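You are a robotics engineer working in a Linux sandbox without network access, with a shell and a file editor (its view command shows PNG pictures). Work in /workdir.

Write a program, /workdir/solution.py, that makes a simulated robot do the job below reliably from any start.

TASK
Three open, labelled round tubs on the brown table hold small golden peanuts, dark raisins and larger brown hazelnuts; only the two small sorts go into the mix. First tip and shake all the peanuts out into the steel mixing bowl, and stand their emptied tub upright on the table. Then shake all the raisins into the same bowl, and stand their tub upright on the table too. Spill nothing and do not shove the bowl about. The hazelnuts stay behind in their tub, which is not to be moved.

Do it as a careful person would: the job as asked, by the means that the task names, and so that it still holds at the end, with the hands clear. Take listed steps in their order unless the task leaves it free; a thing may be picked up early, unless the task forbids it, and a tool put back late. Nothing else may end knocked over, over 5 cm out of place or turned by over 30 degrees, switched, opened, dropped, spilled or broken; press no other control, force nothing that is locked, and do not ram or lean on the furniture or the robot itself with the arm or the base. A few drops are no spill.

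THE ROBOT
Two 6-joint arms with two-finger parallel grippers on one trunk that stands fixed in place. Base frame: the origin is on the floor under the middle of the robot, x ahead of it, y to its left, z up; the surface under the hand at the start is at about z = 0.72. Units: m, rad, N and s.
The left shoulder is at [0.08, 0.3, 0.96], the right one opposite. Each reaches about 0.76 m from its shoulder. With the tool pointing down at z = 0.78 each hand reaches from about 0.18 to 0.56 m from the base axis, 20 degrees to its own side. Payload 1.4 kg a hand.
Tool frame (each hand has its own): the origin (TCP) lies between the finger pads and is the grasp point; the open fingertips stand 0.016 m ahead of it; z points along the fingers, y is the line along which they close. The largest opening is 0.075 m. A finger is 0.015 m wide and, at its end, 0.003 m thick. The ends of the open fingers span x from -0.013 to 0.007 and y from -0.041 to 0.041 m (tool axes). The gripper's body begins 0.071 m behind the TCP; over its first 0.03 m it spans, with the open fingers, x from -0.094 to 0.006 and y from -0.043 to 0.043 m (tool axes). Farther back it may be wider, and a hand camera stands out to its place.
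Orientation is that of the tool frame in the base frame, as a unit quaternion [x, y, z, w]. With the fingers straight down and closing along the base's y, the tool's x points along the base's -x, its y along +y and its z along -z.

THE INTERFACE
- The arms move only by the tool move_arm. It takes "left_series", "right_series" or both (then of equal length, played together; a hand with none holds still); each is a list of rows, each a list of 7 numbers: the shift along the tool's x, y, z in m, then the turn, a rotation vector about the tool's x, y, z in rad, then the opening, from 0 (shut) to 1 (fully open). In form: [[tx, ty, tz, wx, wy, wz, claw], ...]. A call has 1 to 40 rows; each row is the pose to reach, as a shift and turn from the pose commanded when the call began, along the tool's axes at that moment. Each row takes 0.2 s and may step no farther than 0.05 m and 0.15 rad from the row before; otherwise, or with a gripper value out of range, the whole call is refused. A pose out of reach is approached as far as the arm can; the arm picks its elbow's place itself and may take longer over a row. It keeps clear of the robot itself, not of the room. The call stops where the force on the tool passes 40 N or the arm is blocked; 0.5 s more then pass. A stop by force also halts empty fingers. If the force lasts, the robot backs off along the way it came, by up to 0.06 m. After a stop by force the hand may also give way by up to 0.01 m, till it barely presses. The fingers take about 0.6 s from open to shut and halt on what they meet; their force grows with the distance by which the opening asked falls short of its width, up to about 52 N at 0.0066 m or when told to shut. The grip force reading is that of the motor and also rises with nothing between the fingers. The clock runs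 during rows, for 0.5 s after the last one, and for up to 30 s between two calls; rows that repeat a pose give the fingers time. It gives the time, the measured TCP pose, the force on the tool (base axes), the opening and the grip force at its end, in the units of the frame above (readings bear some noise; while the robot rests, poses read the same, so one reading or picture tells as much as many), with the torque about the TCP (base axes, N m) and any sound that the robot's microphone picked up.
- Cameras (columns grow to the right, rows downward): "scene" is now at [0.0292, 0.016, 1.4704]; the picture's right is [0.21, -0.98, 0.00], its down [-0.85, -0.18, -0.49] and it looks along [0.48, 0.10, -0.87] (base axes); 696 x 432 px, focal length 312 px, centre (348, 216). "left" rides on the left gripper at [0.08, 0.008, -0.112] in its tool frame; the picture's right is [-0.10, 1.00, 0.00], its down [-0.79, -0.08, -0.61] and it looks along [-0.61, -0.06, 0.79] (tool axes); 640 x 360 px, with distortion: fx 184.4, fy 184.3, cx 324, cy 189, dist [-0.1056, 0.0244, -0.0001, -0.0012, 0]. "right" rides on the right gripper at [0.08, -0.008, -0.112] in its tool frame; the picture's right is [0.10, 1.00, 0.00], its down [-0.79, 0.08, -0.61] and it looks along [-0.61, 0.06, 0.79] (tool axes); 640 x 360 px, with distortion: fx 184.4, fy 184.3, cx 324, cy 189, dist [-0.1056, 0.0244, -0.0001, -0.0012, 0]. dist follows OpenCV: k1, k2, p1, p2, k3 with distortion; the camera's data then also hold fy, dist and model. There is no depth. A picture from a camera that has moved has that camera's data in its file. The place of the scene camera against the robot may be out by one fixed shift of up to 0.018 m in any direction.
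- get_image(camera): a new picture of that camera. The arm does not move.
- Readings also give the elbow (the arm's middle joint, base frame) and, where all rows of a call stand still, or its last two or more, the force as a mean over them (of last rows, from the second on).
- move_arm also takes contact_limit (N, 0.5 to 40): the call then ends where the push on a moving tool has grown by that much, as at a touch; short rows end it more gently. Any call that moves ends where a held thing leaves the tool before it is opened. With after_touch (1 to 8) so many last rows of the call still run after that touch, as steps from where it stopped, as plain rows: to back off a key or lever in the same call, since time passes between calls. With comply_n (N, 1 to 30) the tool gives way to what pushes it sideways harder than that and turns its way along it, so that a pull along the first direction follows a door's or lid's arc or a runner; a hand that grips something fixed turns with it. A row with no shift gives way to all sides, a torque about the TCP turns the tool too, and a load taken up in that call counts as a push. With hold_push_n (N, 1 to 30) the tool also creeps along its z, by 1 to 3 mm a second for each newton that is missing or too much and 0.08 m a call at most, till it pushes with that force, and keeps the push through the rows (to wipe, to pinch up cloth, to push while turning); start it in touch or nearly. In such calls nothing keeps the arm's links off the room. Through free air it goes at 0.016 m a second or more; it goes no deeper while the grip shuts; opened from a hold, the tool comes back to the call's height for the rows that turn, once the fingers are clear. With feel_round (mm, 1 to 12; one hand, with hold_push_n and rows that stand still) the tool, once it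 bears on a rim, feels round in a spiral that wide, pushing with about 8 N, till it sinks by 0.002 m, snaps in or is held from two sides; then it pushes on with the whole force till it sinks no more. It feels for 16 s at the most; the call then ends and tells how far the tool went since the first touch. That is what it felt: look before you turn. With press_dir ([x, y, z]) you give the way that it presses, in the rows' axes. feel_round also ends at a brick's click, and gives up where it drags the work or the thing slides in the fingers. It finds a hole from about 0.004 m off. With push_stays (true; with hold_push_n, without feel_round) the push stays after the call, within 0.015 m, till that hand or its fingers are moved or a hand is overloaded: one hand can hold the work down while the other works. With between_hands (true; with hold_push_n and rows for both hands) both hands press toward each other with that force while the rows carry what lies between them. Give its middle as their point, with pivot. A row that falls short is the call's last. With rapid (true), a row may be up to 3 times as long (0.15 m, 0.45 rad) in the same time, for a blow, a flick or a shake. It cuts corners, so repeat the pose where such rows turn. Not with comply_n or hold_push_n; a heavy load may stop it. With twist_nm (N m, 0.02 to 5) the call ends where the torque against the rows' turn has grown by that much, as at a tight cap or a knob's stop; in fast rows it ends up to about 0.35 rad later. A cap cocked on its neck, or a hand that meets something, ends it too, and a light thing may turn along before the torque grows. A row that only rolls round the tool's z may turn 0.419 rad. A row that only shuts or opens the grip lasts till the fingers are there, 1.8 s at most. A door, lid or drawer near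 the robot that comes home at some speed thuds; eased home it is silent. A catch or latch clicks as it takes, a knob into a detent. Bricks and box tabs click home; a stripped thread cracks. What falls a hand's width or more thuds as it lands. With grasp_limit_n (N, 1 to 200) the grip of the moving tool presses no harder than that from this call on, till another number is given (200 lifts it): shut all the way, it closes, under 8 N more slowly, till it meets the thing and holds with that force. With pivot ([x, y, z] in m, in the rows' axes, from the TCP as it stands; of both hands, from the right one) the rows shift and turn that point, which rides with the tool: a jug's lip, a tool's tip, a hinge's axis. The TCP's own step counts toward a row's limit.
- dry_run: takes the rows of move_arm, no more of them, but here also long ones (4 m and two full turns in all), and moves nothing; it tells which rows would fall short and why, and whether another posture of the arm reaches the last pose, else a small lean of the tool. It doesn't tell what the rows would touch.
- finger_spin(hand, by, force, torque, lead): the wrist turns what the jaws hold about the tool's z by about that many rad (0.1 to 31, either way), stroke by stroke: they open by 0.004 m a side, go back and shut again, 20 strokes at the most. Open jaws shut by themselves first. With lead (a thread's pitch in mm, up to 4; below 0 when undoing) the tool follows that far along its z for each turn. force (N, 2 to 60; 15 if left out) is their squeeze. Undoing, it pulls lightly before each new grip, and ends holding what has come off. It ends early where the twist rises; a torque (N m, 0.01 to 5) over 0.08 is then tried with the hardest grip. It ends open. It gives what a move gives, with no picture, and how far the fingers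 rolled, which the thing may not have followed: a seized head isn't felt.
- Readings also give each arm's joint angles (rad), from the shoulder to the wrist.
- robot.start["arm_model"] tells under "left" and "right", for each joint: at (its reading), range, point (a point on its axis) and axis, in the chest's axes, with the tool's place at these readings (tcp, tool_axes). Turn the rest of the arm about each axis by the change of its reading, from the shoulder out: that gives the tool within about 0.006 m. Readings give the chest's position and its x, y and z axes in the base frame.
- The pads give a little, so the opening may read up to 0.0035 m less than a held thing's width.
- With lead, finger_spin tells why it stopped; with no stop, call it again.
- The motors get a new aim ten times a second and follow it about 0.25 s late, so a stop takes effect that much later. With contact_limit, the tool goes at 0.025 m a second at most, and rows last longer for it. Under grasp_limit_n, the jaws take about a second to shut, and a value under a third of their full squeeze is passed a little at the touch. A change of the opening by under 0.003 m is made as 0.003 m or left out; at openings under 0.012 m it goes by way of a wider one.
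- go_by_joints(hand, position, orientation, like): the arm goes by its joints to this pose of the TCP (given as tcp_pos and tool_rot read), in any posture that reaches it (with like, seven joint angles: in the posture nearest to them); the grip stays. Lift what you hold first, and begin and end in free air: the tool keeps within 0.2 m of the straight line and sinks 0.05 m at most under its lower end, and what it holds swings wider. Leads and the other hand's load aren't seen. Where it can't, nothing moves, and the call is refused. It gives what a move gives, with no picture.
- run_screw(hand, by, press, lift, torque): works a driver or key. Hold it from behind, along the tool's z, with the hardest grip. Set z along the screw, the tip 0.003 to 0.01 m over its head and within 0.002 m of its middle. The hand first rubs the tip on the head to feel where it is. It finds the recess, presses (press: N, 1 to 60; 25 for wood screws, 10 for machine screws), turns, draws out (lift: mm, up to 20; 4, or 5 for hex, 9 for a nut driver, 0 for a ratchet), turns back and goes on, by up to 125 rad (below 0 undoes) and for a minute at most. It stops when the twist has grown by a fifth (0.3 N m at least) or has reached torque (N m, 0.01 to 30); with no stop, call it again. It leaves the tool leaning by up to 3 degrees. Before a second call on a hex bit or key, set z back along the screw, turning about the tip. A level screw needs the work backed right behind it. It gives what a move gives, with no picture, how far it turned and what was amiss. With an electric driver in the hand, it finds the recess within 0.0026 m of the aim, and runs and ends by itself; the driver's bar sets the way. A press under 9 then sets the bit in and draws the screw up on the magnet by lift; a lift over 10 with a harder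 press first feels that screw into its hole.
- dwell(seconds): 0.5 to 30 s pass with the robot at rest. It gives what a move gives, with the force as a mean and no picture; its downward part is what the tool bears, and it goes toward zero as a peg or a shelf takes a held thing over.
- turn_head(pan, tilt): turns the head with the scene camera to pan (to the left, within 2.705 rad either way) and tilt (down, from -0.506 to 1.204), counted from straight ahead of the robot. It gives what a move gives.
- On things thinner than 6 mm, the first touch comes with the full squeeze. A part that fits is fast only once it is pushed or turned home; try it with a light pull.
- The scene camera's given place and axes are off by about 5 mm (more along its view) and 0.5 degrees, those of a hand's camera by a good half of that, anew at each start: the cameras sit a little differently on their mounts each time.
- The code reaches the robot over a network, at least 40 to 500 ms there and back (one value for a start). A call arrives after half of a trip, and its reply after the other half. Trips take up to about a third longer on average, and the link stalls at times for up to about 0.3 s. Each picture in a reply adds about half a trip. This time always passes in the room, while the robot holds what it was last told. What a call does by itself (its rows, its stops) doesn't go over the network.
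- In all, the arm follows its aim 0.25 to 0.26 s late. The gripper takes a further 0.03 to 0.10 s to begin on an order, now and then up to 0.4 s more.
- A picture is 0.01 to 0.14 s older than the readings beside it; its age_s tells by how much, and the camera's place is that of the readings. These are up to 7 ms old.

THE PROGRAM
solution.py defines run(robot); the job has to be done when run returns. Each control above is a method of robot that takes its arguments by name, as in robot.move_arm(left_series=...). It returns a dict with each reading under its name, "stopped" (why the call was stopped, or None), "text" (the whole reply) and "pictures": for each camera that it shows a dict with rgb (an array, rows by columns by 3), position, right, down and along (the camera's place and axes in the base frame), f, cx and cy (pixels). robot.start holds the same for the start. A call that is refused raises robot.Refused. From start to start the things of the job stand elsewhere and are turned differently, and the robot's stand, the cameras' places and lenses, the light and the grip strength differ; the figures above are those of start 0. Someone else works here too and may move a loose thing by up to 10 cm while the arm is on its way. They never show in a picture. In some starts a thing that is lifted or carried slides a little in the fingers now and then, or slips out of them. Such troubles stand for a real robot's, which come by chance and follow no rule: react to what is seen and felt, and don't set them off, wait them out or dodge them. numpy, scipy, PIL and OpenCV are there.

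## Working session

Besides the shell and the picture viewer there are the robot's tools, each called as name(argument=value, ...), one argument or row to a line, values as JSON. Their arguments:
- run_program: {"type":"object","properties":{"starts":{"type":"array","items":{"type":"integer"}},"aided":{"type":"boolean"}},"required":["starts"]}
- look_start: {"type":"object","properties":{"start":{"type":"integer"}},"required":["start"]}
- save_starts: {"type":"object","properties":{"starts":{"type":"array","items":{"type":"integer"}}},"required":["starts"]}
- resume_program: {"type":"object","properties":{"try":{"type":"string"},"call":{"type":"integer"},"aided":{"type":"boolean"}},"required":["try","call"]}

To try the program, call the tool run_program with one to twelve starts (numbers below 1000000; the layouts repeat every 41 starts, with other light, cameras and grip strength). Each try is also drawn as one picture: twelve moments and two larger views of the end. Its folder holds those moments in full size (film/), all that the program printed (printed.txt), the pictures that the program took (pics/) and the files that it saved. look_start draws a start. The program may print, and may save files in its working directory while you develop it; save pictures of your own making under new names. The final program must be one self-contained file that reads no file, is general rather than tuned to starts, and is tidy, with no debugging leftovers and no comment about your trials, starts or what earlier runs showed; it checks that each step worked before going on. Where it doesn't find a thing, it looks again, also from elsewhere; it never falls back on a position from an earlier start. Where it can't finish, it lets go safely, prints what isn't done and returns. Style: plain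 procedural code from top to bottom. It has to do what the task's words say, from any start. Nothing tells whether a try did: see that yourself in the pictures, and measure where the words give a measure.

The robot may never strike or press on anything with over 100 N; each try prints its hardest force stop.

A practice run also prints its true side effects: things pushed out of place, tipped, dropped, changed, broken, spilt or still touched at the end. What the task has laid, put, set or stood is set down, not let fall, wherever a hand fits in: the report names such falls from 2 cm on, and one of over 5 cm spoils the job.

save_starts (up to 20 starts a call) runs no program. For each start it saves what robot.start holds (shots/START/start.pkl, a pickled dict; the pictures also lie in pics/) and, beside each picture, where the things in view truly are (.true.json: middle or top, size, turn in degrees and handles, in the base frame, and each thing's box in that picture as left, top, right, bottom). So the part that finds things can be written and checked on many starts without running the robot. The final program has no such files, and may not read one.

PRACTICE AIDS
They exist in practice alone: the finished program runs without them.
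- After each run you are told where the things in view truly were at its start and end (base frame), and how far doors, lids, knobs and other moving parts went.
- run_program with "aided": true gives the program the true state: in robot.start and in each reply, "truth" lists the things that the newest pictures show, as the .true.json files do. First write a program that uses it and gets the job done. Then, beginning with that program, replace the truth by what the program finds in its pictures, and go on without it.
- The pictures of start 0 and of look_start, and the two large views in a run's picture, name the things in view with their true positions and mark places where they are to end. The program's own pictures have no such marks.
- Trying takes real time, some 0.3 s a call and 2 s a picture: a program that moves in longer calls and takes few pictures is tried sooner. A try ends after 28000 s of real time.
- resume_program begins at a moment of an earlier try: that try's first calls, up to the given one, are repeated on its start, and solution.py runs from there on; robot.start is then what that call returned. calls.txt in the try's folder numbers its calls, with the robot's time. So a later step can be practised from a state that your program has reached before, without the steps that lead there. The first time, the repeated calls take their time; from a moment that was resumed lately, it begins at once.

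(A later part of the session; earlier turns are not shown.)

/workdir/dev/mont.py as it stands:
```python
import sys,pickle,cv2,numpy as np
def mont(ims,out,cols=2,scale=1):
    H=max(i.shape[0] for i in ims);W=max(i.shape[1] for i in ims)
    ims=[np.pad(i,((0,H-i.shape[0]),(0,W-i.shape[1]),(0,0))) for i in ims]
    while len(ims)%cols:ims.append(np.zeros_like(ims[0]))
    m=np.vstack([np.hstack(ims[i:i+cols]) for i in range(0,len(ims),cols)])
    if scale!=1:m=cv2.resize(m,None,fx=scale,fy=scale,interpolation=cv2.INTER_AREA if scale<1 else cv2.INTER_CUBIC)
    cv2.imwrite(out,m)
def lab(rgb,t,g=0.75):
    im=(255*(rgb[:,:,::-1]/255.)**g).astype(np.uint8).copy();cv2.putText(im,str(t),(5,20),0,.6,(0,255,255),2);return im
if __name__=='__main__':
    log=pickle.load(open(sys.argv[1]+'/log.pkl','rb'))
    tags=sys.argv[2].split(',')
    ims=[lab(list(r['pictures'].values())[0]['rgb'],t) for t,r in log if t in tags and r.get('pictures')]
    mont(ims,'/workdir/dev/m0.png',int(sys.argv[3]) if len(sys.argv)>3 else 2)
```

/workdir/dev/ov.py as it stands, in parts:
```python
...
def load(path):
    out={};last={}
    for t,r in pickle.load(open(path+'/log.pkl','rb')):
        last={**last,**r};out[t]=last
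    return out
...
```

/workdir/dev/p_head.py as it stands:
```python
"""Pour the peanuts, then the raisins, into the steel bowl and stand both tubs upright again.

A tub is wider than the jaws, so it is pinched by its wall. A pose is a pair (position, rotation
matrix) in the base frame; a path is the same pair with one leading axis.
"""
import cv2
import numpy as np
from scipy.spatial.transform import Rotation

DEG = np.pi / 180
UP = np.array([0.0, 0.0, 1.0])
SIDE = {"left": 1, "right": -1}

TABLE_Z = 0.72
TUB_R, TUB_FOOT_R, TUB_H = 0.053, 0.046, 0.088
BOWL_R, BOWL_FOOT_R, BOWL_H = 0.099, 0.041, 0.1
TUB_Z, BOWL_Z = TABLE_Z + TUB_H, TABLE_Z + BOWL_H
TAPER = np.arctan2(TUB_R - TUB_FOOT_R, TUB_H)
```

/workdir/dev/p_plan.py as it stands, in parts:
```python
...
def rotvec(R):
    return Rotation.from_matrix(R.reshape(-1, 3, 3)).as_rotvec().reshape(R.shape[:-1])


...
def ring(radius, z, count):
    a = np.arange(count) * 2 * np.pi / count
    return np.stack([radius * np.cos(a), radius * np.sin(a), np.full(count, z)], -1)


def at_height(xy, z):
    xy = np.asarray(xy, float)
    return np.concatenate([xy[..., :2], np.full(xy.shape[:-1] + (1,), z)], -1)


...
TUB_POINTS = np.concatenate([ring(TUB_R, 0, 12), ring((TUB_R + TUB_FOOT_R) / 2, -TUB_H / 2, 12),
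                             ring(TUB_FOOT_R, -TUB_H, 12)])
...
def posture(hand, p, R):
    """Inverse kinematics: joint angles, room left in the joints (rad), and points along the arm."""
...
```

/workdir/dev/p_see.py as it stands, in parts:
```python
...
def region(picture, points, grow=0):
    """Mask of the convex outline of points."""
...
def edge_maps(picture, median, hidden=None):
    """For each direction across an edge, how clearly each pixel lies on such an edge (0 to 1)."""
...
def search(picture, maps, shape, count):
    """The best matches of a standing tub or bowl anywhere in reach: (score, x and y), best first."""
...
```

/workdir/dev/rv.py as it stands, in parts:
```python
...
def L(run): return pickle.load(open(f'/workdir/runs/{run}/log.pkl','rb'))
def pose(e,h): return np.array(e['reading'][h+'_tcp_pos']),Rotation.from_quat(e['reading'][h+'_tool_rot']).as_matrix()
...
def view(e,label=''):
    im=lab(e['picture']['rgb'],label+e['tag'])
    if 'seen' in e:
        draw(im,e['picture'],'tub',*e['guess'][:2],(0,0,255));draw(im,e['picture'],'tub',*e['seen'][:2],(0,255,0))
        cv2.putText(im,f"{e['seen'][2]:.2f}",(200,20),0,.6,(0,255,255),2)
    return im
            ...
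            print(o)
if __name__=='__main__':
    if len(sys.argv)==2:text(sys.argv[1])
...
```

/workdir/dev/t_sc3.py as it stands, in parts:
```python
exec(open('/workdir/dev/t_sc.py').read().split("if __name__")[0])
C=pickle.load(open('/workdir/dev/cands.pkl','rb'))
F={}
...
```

```bash
cd /workdir && cat > dev/t_a.py <<'E'
exec(open('/workdir/dev/rv.py').read().split("if __name__")[0])
from kin import truth
log=L('009_start12')
print(log[-2]['reading'].keys());print(log[-2]['reading']['text'][:420])
for run in sorted(glob.glob('/workdir/runs/00[89]*')):
    run=run.split('/')[-1]
    for e in L(run):
        t=e['reading']['text']
        if 'goal' in e and ('short' in t or 'reach' in t): print(run,e['reading']['t'],t.split('\n')[0][:130])
# colour features with the tub's own wall as reference
C=[(s,pic,[(k,w[k],[c for sc,c in T if np.linalg.norm(w[k]-c[:2])<.04]) for k in w if k!='bowl']) for s,pic,w,B,T in pickle.load(open('dev/cands.pkl','rb'))]
for run in sorted(glob.glob('/workdir/runs/00[89]*')):
    run=run.split('/')[-1]
    if run[4:] in('start4','start16','start26','start24'):continue
    for n,e in enumerate([e for e in L(run) if e['tag']=='survey']):
        M=search(e['picture'],edge_maps(e['picture'],3),'tub',12);l=[]
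        for t in e['truth']:
            if t['name'].startswith('tub of'):
                k=t['name'][7:];k='empty' if (k=='peanuts' and n>0) or (k=='raisins' and n>1) else k
                l.append((k,0,[at_height(xy,TUB_Z) for sc,xy in M if np.linalg.norm(xy-t['centre'][:2])<.04]))
        C.append((run,e['picture'],l))
F={}
for s,pic,l in C:
    rgb=pic['rgb']+1.
    for k,_,cs in l:
        if not cs: print('missed',s,k);continue
        c=cs[0]
        body=region(pic,c+TUB_POINTS*[.9,.9,1]);heap=region(pic,c+np.concatenate([ring(.04,-.083,12),ring(.042,-.06,12)]))
        mouth=region(pic,c+ring(.048,0,12))
        wall=np.median(rgb[body&~heap],0);x=rgb/wall
        deck=np.median(rgb[region(pic,np.array([[x_,y_,.865] for x_ in(.06,.13) for y_ in(-.15,.15)]))],0)
        w=x[...,0]-x[...,2];r,g,b=x[heap&(w>=np.percentile(w[heap],70))].mean(0)
        y=rgb/deck;w=y[...,0]-y[...,2];r2,g2,b2=y[heap&(w>=np.percentile(w[heap],70))].mean(0)
        top=region(pic,c+ring(.036,-.065,12))
        gr=cv2.GaussianBlur(x[...,1].astype(np.float32),(0,0),.6)
        F.setdefault(k,[]).append((r-b,(g-b)/(r-b),(g2-b2)/(r2-b2),np.percentile(gr[top],10),np.percentile(gr[top],30),np.percentile(x[...,0][top],15)))
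print('gold hue hue_deck dark10 dark30 red15')
for k,v in F.items():print(k,len(v));print(np.percentile(v,[0,5,50,95,100],axis=0))
E
python3 dev/t_a.py 2>&1 | grep -v Warn
```

```text
dict_keys(['stopped', 'text', 't', 'left_tcp_pos', 'left_tool_rot', 'left_ft_force', 'left_ft_torque', 'left_finger_gap', 'left_gripper_force', 'left_joint angles', 'left_elbow', 'left hand out of reach, approached as far as the arm can', 'right_tcp_pos', 'right_tool_rot', 'right_ft_force', 'right_ft_torque', 'right_finger_gap', 'right_gripper_force', 'right_joint angles', 'right_elbow', "left joints allow a turn about the tool's z of", 'chest position', 'chest axes', 'head pan, tilt', 'truth'])
t: 78.2
left_tcp_pos: [0.5719, 0.1937, 0.9362]
left_tool_rot: [0.456, -0.582, 0.621, 0.26]
left_ft_force: [7.4, 0.1, -3.8]
left_ft_torque: [0.09, 0.0, 0.09]
left_finger_gap: 0.0042
left_gripper_force: 58.5
left_joint angles: [-0.127, 0.949, 0.0, 1.543, -0.326, 0.168, 2.042]
left_elbow: [0.293, 0.3301, 1.114]
left hand out of reach, approached as far as the arm can: row 2 (row 2: joint 6 at its end (1 is at the should
008_start14 139.9 t: 139.9
008_start14 166.7 t: 166.7
008_start2 103.4 t: 103.4
008_start2 198.0 t: 198.0
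008_start3 52.3 t: 52.3
009_start0 50.8 t: 50.8
009_start0 51.9 t: 51.9
009_start0 52.7 t: 52.7
009_start0 53.6 t: 53.6
009_start0 59.2 t: 59.2
009_start0 165.0 t: 165.0
009_start1 63.9 t: 63.9
009_start1 157.2 t: 157.2
009_start1 159.0 t: 159.0
009_start1 160.0 t: 160.0
009_start1 166.8 t: 166.8
009_start12 78.2 t: 78.2
009_start16 0.8 t: 0.8
009_start16 3.0 t: 3.0
009_start16 82.4 t: 82.4
009_start16 131.4 t: 131.4
009_start16 132.5 t: 132.5
009_start16 133.3 t: 133.3
009_start16 134.1 t: 134.1
009_start16 140.0 t: 140.0
009_start19 83.3 t: 83.3
009_start19 167.3 t: 167.3
009_start22 109.0 t: 109.0
009_start5 110.5 t: 110.5
missed 16 peanuts
gold hue hue_deck dark10 dark30 red15
peanuts 52
[[0.648 0.583 0.515 0.746 0.86  0.855]
 [0.756 0.596 0.52  0.898 1.039 1.015]
 [0.861 0.625 0.54  1.072 1.187 1.158]
 [0.999 0.663 0.555 1.18  1.335 1.305]
 [1.025 0.686 0.56  1.211 1.394 1.347]]
raisins 62
[[-0.009 -0.203  0.25   0.418  0.697  0.444]
 [ 0.028 -0.094  0.267  0.453  0.788  0.561]
 [ 0.07   0.193  0.33   0.582  0.838  0.689]
 [ 0.114  0.399  0.484  0.672  0.944  0.762]
 [ 0.133  2.281  0.624  0.748  0.968  0.796]]
hazelnuts 43
[[0.258 0.406 0.425 0.577 0.706 0.564]
 [0.357 0.469 0.435 0.644 0.723 0.654]
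 [0.51  0.512 0.45  0.878 1.036 0.955]
 [0.64  0.542 0.472 1.03  1.184 1.136]
 [0.676 0.553 0.477 1.035 1.214 1.163]]
empty 25
[[-0.042 -1.698  0.283  0.77   0.905  0.792]
 [-0.029 -0.311  0.299  0.811  0.911  0.794]
 [ 0.007  0.491  0.438  0.875  0.983  0.862]
 [ 0.062  5.545  0.629  0.989  1.098  0.985]
 [ 0.069  7.439  0.659  1.052  1.12   1.   ]]
```

```bash
cd /workdir && cat > dev/t_a.py <<'E'
exec(open('/workdir/dev/rv.py').read().split("if __name__")[0])
for run in sorted(glob.glob('/workdir/runs/00[89]*')):
    run=run.split('/')[-1];log=L(run);last=''
    for e in log:
        if 'goal' not in e:last=e['tag'];continue
        for k,v in e['reading'].items():
            if 'out of reach' in k:
                h=e['hand'];p,R=pose(e,h)
                print(run[4:],e['reading']['t'],'after',last,((p-e['goal'][0])*1000).round(),round(np.linalg.norm(rotvec(R@e['goal'][1].T))/DEG),posture(h,*e['goal'])[0].round(2),str(v)[:150].replace('(1 is at the shoulder)','')[:110])
E
python3 dev/t_a.py 2>&1 | grep -v Warn; python3 dev/rv.py 008_start2,009_start0,009_start16,009_start22,009_start19 half,shaken hand 4 .62
```

```text
start14 139.9 after tipped [-0.  6.  0.] 3 [-0.58  0.83  1.92 -0.79  1.42  2.01] row 5 (row 5: joint 6 at its end ; short by 0.013 m and 0.017 rad)
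start14 166.7 after left [ -0.   0. -53.] 0 [-0.46  1.07  0.24  1.47  0.29 -0.62] row 1 (row 1: the arm can't take that pose from this posture; short by 0.004 m and 0.0 rad)
start2 103.4 after left [ -1.   1. -27.] 1 [-0.74  1.05  0.24  1.5  -0.04  0.14] row 4 (row 4: the arm can't take that pose from this posture; short by 0.024 m and 0.0 rad)
start2 198.0 after left [-1.  0. -5.] 0 [-0.42  1.05  0.24  1.51  0.28 -0.53] row 4 (row 4: joint 4 at its end ; short by 0.009 m and 0.0 rad)
start3 52.3 after tipped [-0.  0.  0.] 0 [ 1.12  0.97  1.52 -0.57 -1.27 -2.  ] row 1 (row 1: joint 6 at its end ; short by 0.024 m and 0.035 rad)
start0 50.8 after half [ 8.  5. 18.] 5 [-0.71  0.89  1.96 -1.13  1.36  2.32] row 35 (row 35: joint 6 at its end ; short by 0.002 m and 0.07 rad)
start0 51.9 after tipped [2. 2. 6.] 4 [-0.71  0.89  1.96 -1.13  1.36  2.32] row 2 (row 2: joint 6 at its end ; short by 0.009 m and 0.07 rad)
start0 52.7 after tipped [1. 1. 6.] 4 [-0.71  0.89  1.96 -1.13  1.36  2.32] row 1 (row 1: joint 6 at its end ; short by 0.006 m and 0.07 rad)
start0 53.6 after tipped [1. 1. 5.] 4 [-0.71  0.89  1.96 -1.13  1.36  2.32] row 1 (row 1: joint 6 at its end ; short by 0.005 m and 0.07 rad)
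start0 59.2 after shaken [ -40. -101.   -5.] 118 [ 0.06  0.59  1.3   0.88 -0.67  1.  ] row 1 (row 1: joint 6 at its end ; short by 0.005 m and 0.087 rad)
start0 165.0 after left [  1.   1. -17.] 0 [-0.67  1.05  0.24  1.48  0.15 -0.38] row 3 (row 3: the arm can't take that pose from this posture; short by 0.016 m and 0.0 rad)
start1 63.9 after tipped [-2.  0. -5.] 2 [ 0.17  0.75  2.06 -0.72 -1.37 -2.15] row 1 (row 1: joint 6 at its end ; short by 0.013 m and 0.017 rad)
start1 157.2 after half [ 2. -9. 12.] 5 [ 0.2   0.88  2.05 -1.3  -1.43 -2.38] row 33 (row 33: joint 6 at its end ; short by 0.002 m and 0.052 rad)
start1 159.0 after tipped [ 1. -3.  5.] 3 [ 0.2   0.88  2.05 -1.3  -1.43 -2.38] row 2 (row 2: joint 6 at its end ; short by 0.007 m and 0.052 rad)
start1 160.0 after tipped [ 0. -2.  4.] 3 [ 0.2   0.88  2.05 -1.3  -1.43 -2.38] row 1 (row 1: joint 6 at its end ; short by 0.004 m and 0.052 rad)
start1 166.8 after shaken [ 23. 122.  -0.] 119 [-0.64  0.56  1.31  1.01  0.65 -1.06] row 1 (row 1: joint 6 at its end ; short by 0.003 m and 0.07 rad)
start12 78.2 after shaken [ 16. 100.   4.] 116 [-0.48  1.08  0.4   1.38  0.5  -0.98] row 2 (row 2: joint 6 at its end ; short by 0.011 m and 0.105 rad)
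start16 0.8 after  [   0.    0. -106.] 0 [ 0.01 -0.87  2.43  0.9  -0.01  0.29] row 1 (row 1: the arm would meet the robot's body; short by 0.025 m and 0.0 rad)
start16 3.0 after  [   0.   -0. -105.] 0 [ 0.01 -0.87  2.43  0.89 -0.02 -0.28] row 1 (row 1: the arm would meet the robot's body; short by 0.026 m and 0.0 rad)
start16 82.4 after left [  1.   0. -16.] 0 [-0.72  0.58  1.06  1.61  0.41 -1.71] row 4 (row 4: joint 4 at its end ; short by 0.018 m and 0.0 rad)
start16 131.4 after half [  3. -10.  -0.] 3 [ 0.96  0.93  1.87  1.67 -1.3   0.23] row 35 (row 35: joint 4 at its end ; short by 0.005 m and 0.07 rad)
start16 132.5 after tipped [ 3. -9. -1.] 3 [ 0.96  0.93  1.87  1.67 -1.3   0.23] row 1 (row 1: joint 4 at its end ; short by 0.004 m and 0.017 rad)
start16 133.3 after tipped [ 3. -9. -1.] 3 [ 0.96  0.93  1.87  1.67 -1.3   0.23] row 1 (row 1: joint 4 at its end ; short by 0.009 m and 0.052 rad)
start16 134.1 after tipped [ 3. -8. -1.] 3 [ 0.96  0.93  1.87  1.67 -1.3   0.23] row 1 (row 1: joint 4 at its end ; short by 0.009 m and 0.052 rad)
start16 140.0 after shaken [-24.  84.  -6.] 125 [-0.27  0.    2.08  0.93  0.76 -1.33] row 1 (row 1: joint 4 at its end ; short by 0.019 m and 0.035 rad)
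start19 83.3 after left [  0.   2. -32.] 0 [-0.66  1.06  0.24  1.47  0.01  0.15] row 3 (row 3: the arm can't take that pose from this posture; short by 0.029 m and 0.0 rad)
start19 167.3 after left [  0.  -1. -16.] 1 [ 0.42  1.05  0.24  1.49 -0.01 -0.14] row 4 (row 4: joint 4 at its end ; short by 0.012 m and 0.0 rad)
start22 109.0 after left [ 3. -1.  7.] 3 [-0.56  1.05  0.24  1.45  0.04 -0.15] row 4 (row 4: the arm can't take that pose from this posture; short by 0.01 m and 0.0 rad)
start5 110.5 after left [0. 0. 2.] 1 [-0.64  1.06  0.24  1.41  0.09 -0.07] row 4 (row 4: the arm can't take that pose from this posture; short by 0.009 m and 0.0 rad)
```

View /workdir/dev/m0.png

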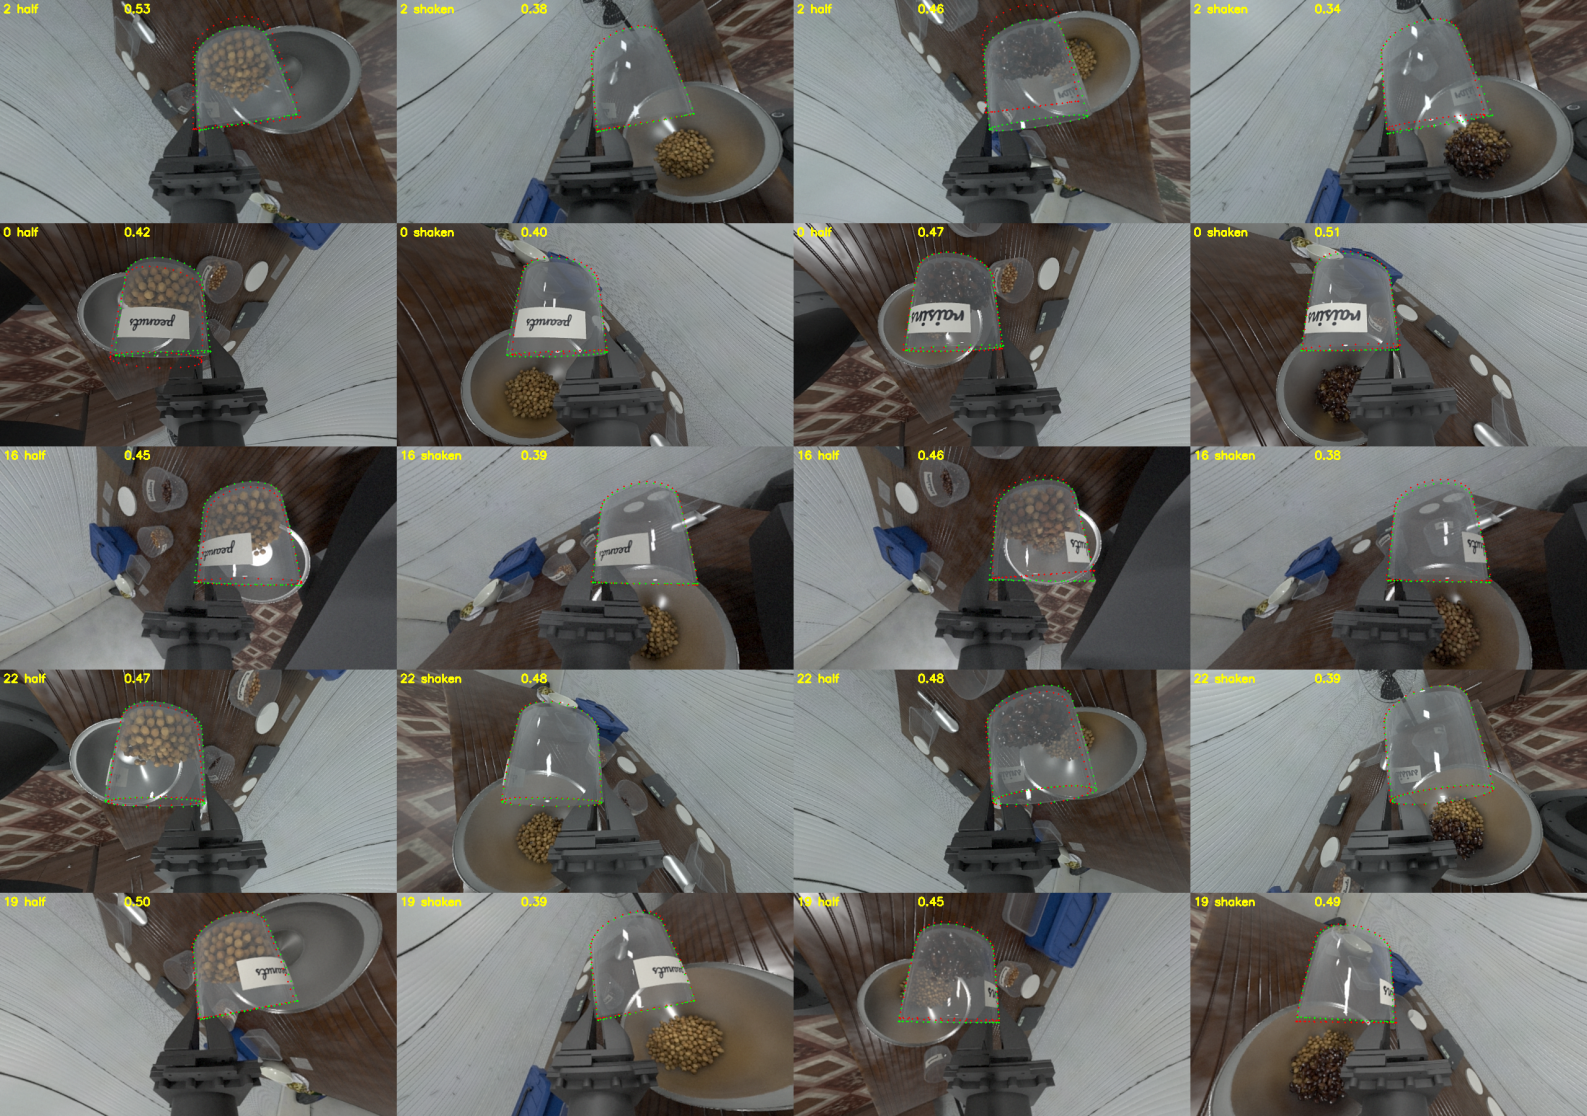

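```bash
cd /workdir && python3 - <<'E'
exec(open('/workdir/dev/rv.py').read().split("if __name__")[0])
ims=[view(e,r.split('start')[1]+' ')[70:330,150:550] for r in ('008_start2','009_start0','009_start22') for e in L(r) if 'picture' in e and e['tag'] in ('look','over','half') and e['camera']=='scene']
mont(ims,'/workdir/dev/m0.png',6,.68)
E
```

```text
(no output)
```

View /workdir/dev/m0.png

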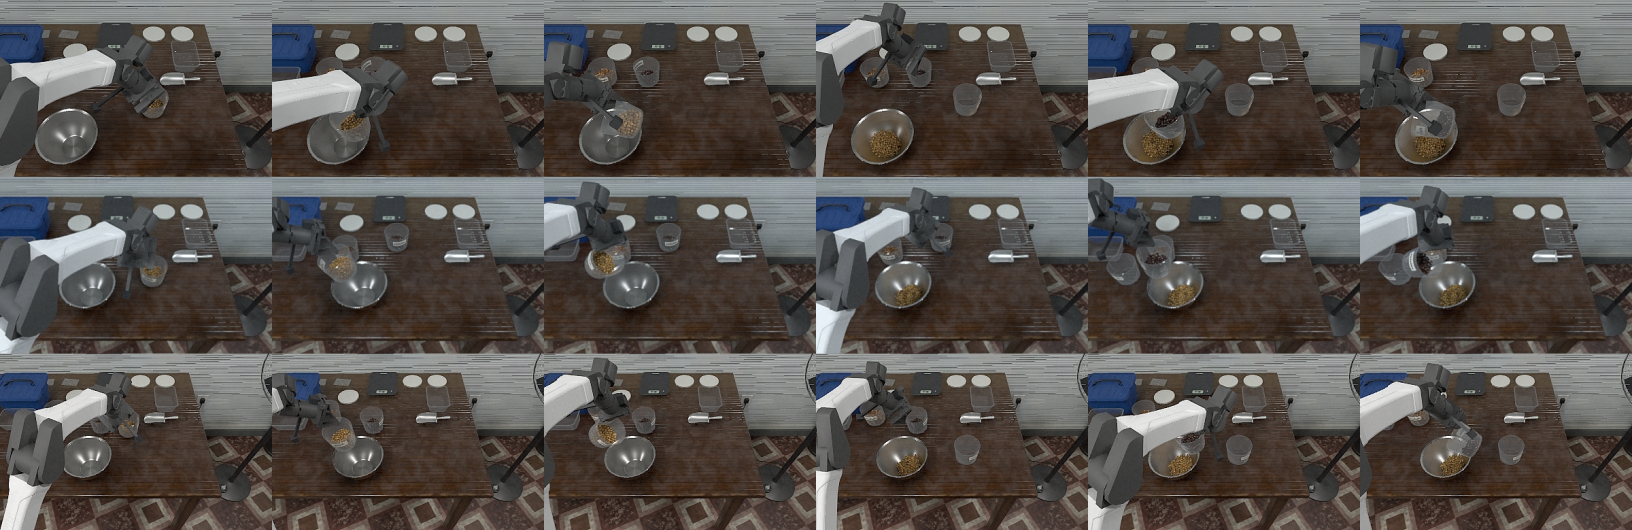

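```bash
cd /workdir; ls; ls dev; ls runs | tail -30; wc -l dev/p_*.py; cat dev/p_head.py dev/p_plan.py
```

```text
dev
pics
runs
shots
solution.py
start0
build.py
cands.pkl
e1.py
e2.py
e3.py
e4.py
kin.py
kin0.py
lib.py
m0.png
m1.png
m2.png
mont.py
ov.py
p_dbg.py
p_do.py
p_head.py
p_plan.py
p_plan_old.py
p_see.py
rv.py
sc.py
sc2.py
show.py
t_a.py
t_fit.py
t_plan.py
t_plan2.py
t_sc.py
t_sc2.py
t_sc3.py
t_sc4.py
z.png
004_start11
005_start14
006_start0
006_start14
007_start41
007_start44
007_start45
007_start46
007_start49
007_start53
007_start55
007_start57
007_start60
007_start63
007_start65
007_start67
008_start14
008_start2
008_start3
008_start8
009_start0
009_start1
009_start12
009_start16
009_start19
009_start22
009_start24
009_start26
009_start4
009_start5
   15 dev/p_dbg.py
  257 dev/p_do.py
   18 dev/p_head.py
  343 dev/p_plan.py
  361 dev/p_plan_old.py
  219 dev/p_see.py
 1213 total
"""Pour the peanuts, then the raisins, into the steel bowl and stand both tubs upright again.

A tub is wider than the jaws, so it is pinched by its wall. A pose is a pair (position, rotation
matrix) in the base frame; a path is the same pair with one leading axis.
"""
import cv2
import numpy as np
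from scipy.spatial.transform import Rotation

DEG = np.pi / 180
UP = np.array([0.0, 0.0, 1.0])
SIDE = {"left": 1, "right": -1}

TABLE_Z = 0.72
TUB_R, TUB_FOOT_R, TUB_H = 0.053, 0.046, 0.088
BOWL_R, BOWL_FOOT_R, BOWL_H = 0.099, 0.041, 0.1
TUB_Z, BOWL_Z = TABLE_Z + TUB_H, TABLE_Z + BOWL_H
TAPER = np.arctan2(TUB_R - TUB_FOOT_R, TUB_H)

# ---------------------------------------------------------------- geometry


def turn(axis, angle):
    """Rotation matrices about the x, y or z axis (0, 1, 2) for an array of angles."""
    angle = np.asarray(angle, float)
    i, j = (axis + 1) % 3, (axis + 2) % 3
    R = np.zeros(angle.shape + (3, 3))
    R[..., axis, axis] = 1
    R[..., i, i] = R[..., j, j] = np.cos(angle)
    R[..., j, i] = np.sin(angle)
    R[..., i, j] = -np.sin(angle)
    return R


def rot(vector):
    vector = np.asarray(vector, float)
    return Rotation.from_rotvec(vector.reshape(-1, 3)).as_matrix().reshape(vector.shape + (3,))


def rotvec(R):
    return Rotation.from_matrix(R.reshape(-1, 3, 3)).as_rotvec().reshape(R.shape[:-1])


def apply(R, v):
    return (R @ np.asarray(v, float)[..., None])[..., 0]


def inverse(R):
    return np.swapaxes(R, -1, -2)


def unit(v):
    return v / np.maximum(np.linalg.norm(v, axis=-1, keepdims=True), 1e-9)


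def ring(radius, z, count):
    a = np.arange(count) * 2 * np.pi / count
    return np.stack([radius * np.cos(a), radius * np.sin(a), np.full(count, z)], -1)


def at_height(xy, z):
    xy = np.asarray(xy, float)
    return np.concatenate([xy[..., :2], np.full(xy.shape[:-1] + (1,), z)], -1)


def between(a, b, count):
    """The straight path from pose a to pose b, both included."""
    s = np.linspace(0, 1, count)[:, None]
    return a[0] + s * (b[0] - a[0]), a[1] @ rot(s * rotvec(a[1].T @ b[1]))


def through(poses, count=6):
    parts = [between(a, b, count) for a, b in zip(poses, poses[1:])]
    return np.concatenate([p for p, _ in parts]), np.concatenate([R for _, R in parts])


# ---------------------------------------------------------------- the arms and what is in their way

UPPER_ARM, FOREARM, FOREARM_BEND = 0.264, np.hypot(0.245, 0.06), np.arctan2(0.06, 0.245)
FULL_SPAN = 0.514
JOINT_LOW = np.array([-1.7, -1.5, 0.0, -1.53, -1.48, -2.05])
JOINT_HIGH = np.array([1.7, 2.0, 3.0, 1.53, 1.48, 2.05])
# Balls that cover the hand, in the tool frame: x, y, z, radius. The first six are the fingers.
HAND_BALLS = np.array([
    [-0.003, 0.028, 0.005, 0.012], [-0.003, -0.028, 0.005, 0.012],
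    [-0.012, 0.034, -0.028, 0.02], [-0.012, -0.034, -0.028, 0.02],
    [-0.015, 0.042, -0.058, 0.024], [-0.015, -0.042, -0.058, 0.024],
    [-0.06, 0.03, -0.066, 0.03], [-0.06, -0.03, -0.066, 0.03], [-0.025, 0, -0.085, 0.032],
    [-0.044, 0, -0.12, 0.034], [-0.044, 0, -0.166, 0.04],
    [0.035, 0, -0.125, 0.014], [0.084, 0, -0.119, 0.023]])
ARM_RADII = np.array([0.045, 0.045, 0.045, 0.045])
TUB_POINTS = np.concatenate([ring(TUB_R, 0, 12), ring((TUB_R + TUB_FOOT_R) / 2, -TUB_H / 2, 12),
                             ring(TUB_FOOT_R, -TUB_H, 12)])
CARRY_Z = BOWL_Z + 0.035 + TUB_H


def shoulder(hand):
    return np.array([0.06, 0.3 * SIDE[hand], 0.96])


def park_pose(hand):
    s = SIDE[hand]
    return np.array([0.28, 0.45 * s, 1.07]), turn(2, s * 34 * DEG) @ turn(1, 130 * DEG)


def posture(hand, p, R):
    """Inverse kinematics: joint angles, room left in the joints (rad), and points along the arm."""
    x, z = R[..., 0], R[..., 2]
    wrist = p - 0.1663 * z - 0.044 * x
    d = wrist - shoulder(hand)
    yaw = np.arctan2(d[..., 1], d[..., 0])
    out = np.stack([np.cos(yaw), np.sin(yaw), 0 * yaw], -1)
    pitch = np.arctan2(-z[..., 2], (z * out).sum(-1))
    swing = np.arcsin(np.clip(np.cross(out, z)[..., 2], -1, 1))
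    back = np.sin(pitch)[..., None] * out + np.cos(pitch)[..., None] * UP
    roll = np.arctan2((x * np.cross(back, z)).sum(-1), -(x * back).sum(-1))
    r = np.hypot(d[..., 0], d[..., 1]) - 0.02 - 0.074 * np.cos(pitch)
    h = d[..., 2] + 0.074 * np.sin(pitch)
    span = np.hypot(r, h)
    rise = np.arccos(np.clip((UPPER_ARM**2 + span**2 - FOREARM**2) / (2 * UPPER_ARM * span), -1, 1))
    bend = np.arccos(np.clip((span**2 - UPPER_ARM**2 - FOREARM**2) / (2 * UPPER_ARM * FOREARM), -1, 1))
    lean = np.pi / 2 - np.arctan2(h, r) - rise
    elbow = bend + FOREARM_BEND
    q = np.stack([yaw, lean, elbow, pitch - lean - elbow + np.pi / 2, swing, roll], -1)
    room = np.minimum(np.minimum(q - JOINT_LOW, JOINT_HIGH - q).min(-1), 7 * (FULL_SPAN - span))
    root = shoulder(hand) + 0.02 * out
    knuckle = root + r[..., None] * out + h[..., None] * UP
    crook = root + UPPER_ARM * (np.sin(lean)[..., None] * out + np.cos(lean)[..., None] * UP)
    points = np.stack([wrist + 0.07 * back, knuckle, 0.7 * knuckle + 0.3 * crook,
                       0.4 * knuckle + 0.6 * crook], -2)
    return q, room, points


def arm_balls(hand, p, R):
    """Joint angles, joint room, and the centres and radii of balls that cover hand and forearm."""
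    q, room, points = posture(hand, p, R)
    centres = p[..., None, :] + HAND_BALLS[:, :3] @ inverse(R)
    return q, room, np.concatenate([centres, points], -2), np.concatenate([HAND_BALLS[:, 3], ARM_RADII])


def tub_points(p, R, hold):
    """Points on a held tub. hold is the pose of the middle of its rim in the tool frame."""
    return p[..., None, :] + (hold[0] + TUB_POINTS @ hold[1].T) @ inverse(R)


def obstacles(world, but=None):
    """The bowl and the tubs as upright cylinders: x, y, radius, top."""
    return np.array([[*xy, BOWL_R, BOWL_Z] if name == "bowl" else [*xy, TUB_R + 0.002, TUB_Z]
                     for name, xy in world.items() if name != but])


def clearance(hand, points, radii, things):
    """Least distance from balls to the cylinders, the robot's deck and the parked other hand."""
    best = np.full(points.shape[:-1], 1.0)
    for x, y, radius, top in things:
        aside = np.hypot(points[..., 0] - x, points[..., 1] - y) - radius
        above = points[..., 2] - top
        best = np.minimum(best, np.hypot(np.maximum(aside, 0), np.maximum(above, 0))
                          + np.minimum(np.maximum(aside, above), 0))
    deck = np.abs(points - [0, 0, 0.85]) - [0.155, 0.435, 0.02]
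    best = np.minimum(best, np.linalg.norm(np.maximum(deck, 0), axis=-1) + np.minimum(deck.max(-1), 0))
    for centre, radius in (([0.06, 0.3, 0.92], 0.06), ([0.06, -0.3, 0.92], 0.06),
                           ([0.21, -0.4 * SIDE[hand], 1.13], 0.14)):
        best = np.minimum(best, np.linalg.norm(points - centre, axis=-1) - radius)
    return (best - radii).min(-1)


def strain(room, clear):
    """Cost of passing near a joint's end or near an obstacle; infinite where it is too near."""
    cost = np.exp(-np.maximum(room, 0) / 0.08) + 2 * np.exp(-(np.maximum(clear, 0) - 0.008) / 0.012)
    return np.where((room > 0) & (clear > 0.008), cost, np.inf)


def path_strain(hand, path, things, hold=None):
    """The worst strain along paths (last leading axis), with a tub in the hand or without."""
    q, room, centres, radii = arm_balls(hand, *path)
    clear = np.minimum(clearance(hand, centres, radii, things),
                       (centres[..., 2] - radii).min(-1) - TABLE_Z - 0.012)
    if hold is not None:
        clear = np.minimum(clear, clearance(hand, tub_points(*path, hold), -0.004, things))
    smooth = np.abs(np.diff(q, axis=-2)).max(axis=(-1, -2), initial=0) < 0.8
    return np.where(smooth, strain(room.min(-1), clear.min(-1)), np.inf)


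# ---------------------------------------------------------------- planning

PINCH_DEPTH = 0.02
POUR_SLANTS, CARRY_SLANTS = np.array([44, 49, 54]) * DEG, np.array([0, 18, 32]) * DEG
TIPS = np.array([0, 8, 16, 24, 30, 36, 42, 48]) * DEG
REGRASP_COST = 5.0


def pinch(side, slant, tip=0.0):
    """Tool pose in the frame of a tub's rim, for a pinch of the wall at y = side * TUB_R.

    slant leans the fingers along the wall, toward +x. tip leans them across it, toward the middle,
    which reaches farther; the tub then tilts by as much while the fingers close.
    """
    ahead = 0.5 * (PINCH_DEPTH * np.tan(slant) + 0.007 / np.cos(slant) - 0.016 * np.sin(slant)) - 0.007
    across = side * (TUB_R - 0.0035 - 0.003 * np.sin(slant))
    return np.array([ahead, across, -PINCH_DEPTH]), turn(0, -side * (TAPER + tip)) @ turn(1, np.pi - slant)


def flip(pose):
    """The tub's pose in the tool frame from the tool's pose in the tub's frame, or the other way."""
    return -pose[1].T @ pose[0], pose[1].T


def on_tub(xy, heading, grip):
    """Tool pose for a pinch of a standing tub whose rim frame is turned by heading."""
    F = turn(2, heading)
    return at_height(xy, TUB_Z) + apply(F, grip[0]), F @ grip[1]


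def approach(pose):
    """The poses to look from and to hover at before the fingers go down over the wall."""
    p, R = pose
    wall_up = unit(UP - R[..., 1] * R[..., 2:, 1])
    hover = p + 0.05 * wall_up + UP * 0.012 * (1 - wall_up[..., 2:]) - 0.02 * R[..., 2]
    flat = R[..., 2] * [1, 1, 0]
    nod = np.minimum(0.45 * np.arccos(-R[..., 2, 2]), 22 * DEG)
    look = p + UP * 0.1 - unit(flat) * (0.02 + 0.12 * (flat * flat).sum(-1, keepdims=True))
    return (look, rot(np.cross(UP, unit(flat)) * nod[..., None]) @ R), (hover, R)


def approach_strain(hand, pose, things):
    look, hover = approach(pose)
    path = np.stack([look[0], hover[0], pose[0]], -2), np.stack([look[1], hover[1], pose[1]], -3)
    return path_strain(hand, path, things)


def pour_poses(frames, hold, bowl):
    """Tool poses that keep a tub's lowest lip just short of the bowl's middle, low over its rim."""
    axis = frames[..., 2]
    toward = unit(axis * [1, 1, 0] + 0.1 * axis[..., -1:, :] * [1, 1, 0] * np.maximum(axis[..., 2:], 0))
    cos, sin = axis[..., 2:], np.linalg.norm(axis[..., :2], axis=-1, keepdims=True)
    lip = at_height(bowl, BOWL_Z + 0.028) - 0.012 * toward + UP * (TUB_H + 0.007) * np.maximum(cos, 0)
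    R = frames @ hold[1].T
    return lip - TUB_R * (cos * toward - sin * UP) - apply(R, hold[0]), R, lip


def pour_strain(hand, frames, hold, world, name):
    p, R, lip = pour_poses(frames, hold, world["bowl"])
    cost = path_strain(hand, (p, R), obstacles(world, name), hold)
    _, _, centres, radii = arm_balls(hand, p, R)
    offset = centres - lip[..., None, :]
    offset[..., 2] = np.maximum(offset[..., 2], 0)
    stream = (np.linalg.norm(offset, axis=-1) - radii).min(-1)
    pinch_low = frames[..., 2, 1] * np.sign(flip(hold)[0][1]) < 0.1
    flowing = frames[..., 2, 2] < np.cos(65 * DEG)
    return np.where((flowing & ((stream < 0.04) | pinch_low)).any(-1), np.inf, cost)


def plan_pours(hand, hold, world, name):
    """Ways to pour, best first: the cost, and the tub's frames from upright to mouth down."""
    way, lip, tilt = np.meshgrid(np.arange(0, 360, 10) * DEG, np.arange(-80, 81, 16) * DEG,
                                 np.array([120, 126, 132]) * DEG, indexing="ij")
    ends = (turn(2, way) @ turn(1, tilt) @ turn(2, -lip)).reshape(-1, 3, 3)
    shortfall = ((132 * DEG - tilt.ravel()) / (12 * DEG)) ** 2
    end_cost = pour_strain(hand, ends[:, None], hold, world, name) + shortfall
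    order = [i for i in np.argsort(end_cost)[:24] if np.isfinite(end_cost[i])]
    if not order:
        return []
    reach = world["bowl"] - shoulder(hand)[:2]
    starts = turn(2, np.arctan2(reach[1], reach[0]) + np.arange(-60, 61, 15) * DEG)[:, None]
    spin = rotvec(ends[order] @ inverse(starts))
    frames = rot(spin[:, :, None] * np.linspace(0, 1, 14)[:, None]) @ starts[:, :, None]
    cost = (pour_strain(hand, frames, hold, world, name) + shortfall[order]
            + 0.3 * np.linalg.norm(spin, axis=-1) - 0.6)
    cost[frames[..., 2, 2].argmin(-1) < 12] = np.inf
    pours = [(cost[i, j], rot(spin[i, j] * np.linspace(0, 1, 61)[:, None]) @ starts[i, 0])
             for i, j in enumerate(cost.argmin(1)) if np.isfinite(cost[i, j])]
    return sorted(pours, key=lambda pour: pour[0])


def plan_carry(hand, low, high, hold, things):
    """Cost and poses of the way from a tub on the table (tool pose low) up and across to tool pose high."""
    home = unit((shoulder(hand) - low[0]) * [1, 1, 0])
    rise = max(CARRY_Z - TUB_H - tub_points(*low, hold)[:, 2].min(), 0.02)
    best = np.inf, None
    for shift in (0.0, 0.025, 0.05, 0.08, -0.03, -0.06):
        for early in (0.0, 0.4):
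            poses = [(low[0] + UP * 0.02 + home * shift * early, low[1]),
                     (low[0] + UP * rise + home * shift, low[1]), high]
            cost = path_strain(hand, through(poses, 8), things, hold) + 3 * abs(shift) + 0.02 * early
            if cost < best[0]:
                best = cost, poses
    return best


def pour_table(world, name):
    """For each hand, side of the tub and slant of the fingers: the ways to pour."""
    return [(hand, side, slant, plan_pours(hand, flip(pinch(side, slant)), world, name) if slant in POUR_SLANTS else [])
            for hand in SIDE for side in (1, -1) for slant in (*POUR_SLANTS, *CARRY_SLANTS)]


def plan_pick(table, world, name):
    """The best pinch of a tub: one that allows a pour, else one to bring it nearer. None if there is none."""
    things = obstacles(world, name)
    headings = np.arange(0, 360, 6) * DEG
    options = []
    for hand, side, slant, pours in table:
        poses = on_tub(world[name], headings[:, None] + 0 * TIPS, pinch(side, slant, TIPS))
        own = approach_strain(hand, poses, things) + 1.2 * (TIPS / (35 * DEG)) ** 2
        for i, j in zip(*np.unravel_index(np.argsort(own, axis=None)[:3], own.shape)):
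            options.append((own[i, j] + (pours[0][0] if pours else REGRASP_COST), own[i, j], pours,
                            {"hand": hand, "side": side, "slant": slant, "heading": headings[i], "tip": TIPS[j]}))
    best = None
    for least, own, pours, pick in sorted(options, key=lambda option: option[0])[:30]:
        if least >= (best["cost"] if best else np.inf):
            break
        hand, hold = pick["hand"], flip(pinch(pick["side"], pick["slant"]))
        low = pick_pose(pick, world[name])
        pick["cost"] = own + REGRASP_COST
        for pour_cost, frames in pours[:2]:
            p, R, _ = pour_poses(frames, hold, world["bowl"])
            carry_cost, _ = plan_carry(hand, low, (p[0], R[0]), hold, things)
            pick["cost"] = min(pick["cost"], own + pour_cost + 0.5 * carry_cost)
        if not best or pick["cost"] < best["cost"]:
            best = pick
    return best


def pick_pose(pick, xy):
    return on_tub(xy, pick["heading"], pinch(pick["side"], pick["slant"], pick["tip"]))


def plan_place(hand, high, hold, world, name, spots, next_name):
    """Where to stand a held tub: the place, and the tool's poses from high down to it. None if nowhere.

    spots holds x, y and a cost for each bare place. The tub called next_name has to stay easy to take.
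    """
    things = obstacles(world, name)
    gaps = (np.linalg.norm(spots[:, None, :2] - things[:, :2], axis=-1) - things[:, 2] - TUB_R).min(1)
    spots, gaps = spots[gaps > 0.02], gaps[gaps > 0.02]
    if not len(spots):
        return None
    reach = spots[:, :2] - shoulder(hand)[:2]
    headings = np.arctan2(reach[:, 1], reach[:, 0])[:, None] + np.arange(-96, 97, 12) * DEG
    p, R = on_tub(spots[:, None, :2], headings, flip(hold))
    cost = approach_strain(hand, (p, R), things) + 0.1 * np.linalg.norm(rotvec(R @ high[1].T), axis=-1)
    cost += (spots[:, 2] + 2 * np.exp(-(gaps - 0.02) / 0.015)
             + 1.5 * np.linalg.norm(spots[:, :2] - world[name], axis=-1))[:, None]
    table = pour_table({**world, name: np.array([9.0, 9.0])}, next_name) if next_name else None
    best, tried = None, []
    for i in np.argsort(cost.min(1)):
        j = cost[i].argmin()
        if len(tried) == (16 if next_name == name else 8) or not np.isfinite(cost[i, j]):
            break
        if any(np.linalg.norm(spots[i, :2] - other) < 0.05 for other in tried):
            continue
        tried.append(spots[i, :2])
        low = p[i, j], R[i, j]
        carry_cost, poses = plan_carry(hand, low, high, hold, things)
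        total = cost[i, j] + 0.5 * carry_cost
        if next_name and np.isfinite(total):
            pick = plan_pick(table, {**world, name: spots[i, :2]}, next_name)
            total += pick["cost"] if pick else 20
        if total < (best["cost"] if best else np.inf):
            best = {"cost": total, "xy": spots[i, :2], "heading": headings[i, j], "poses": poses[1::-1]}
    return best
```

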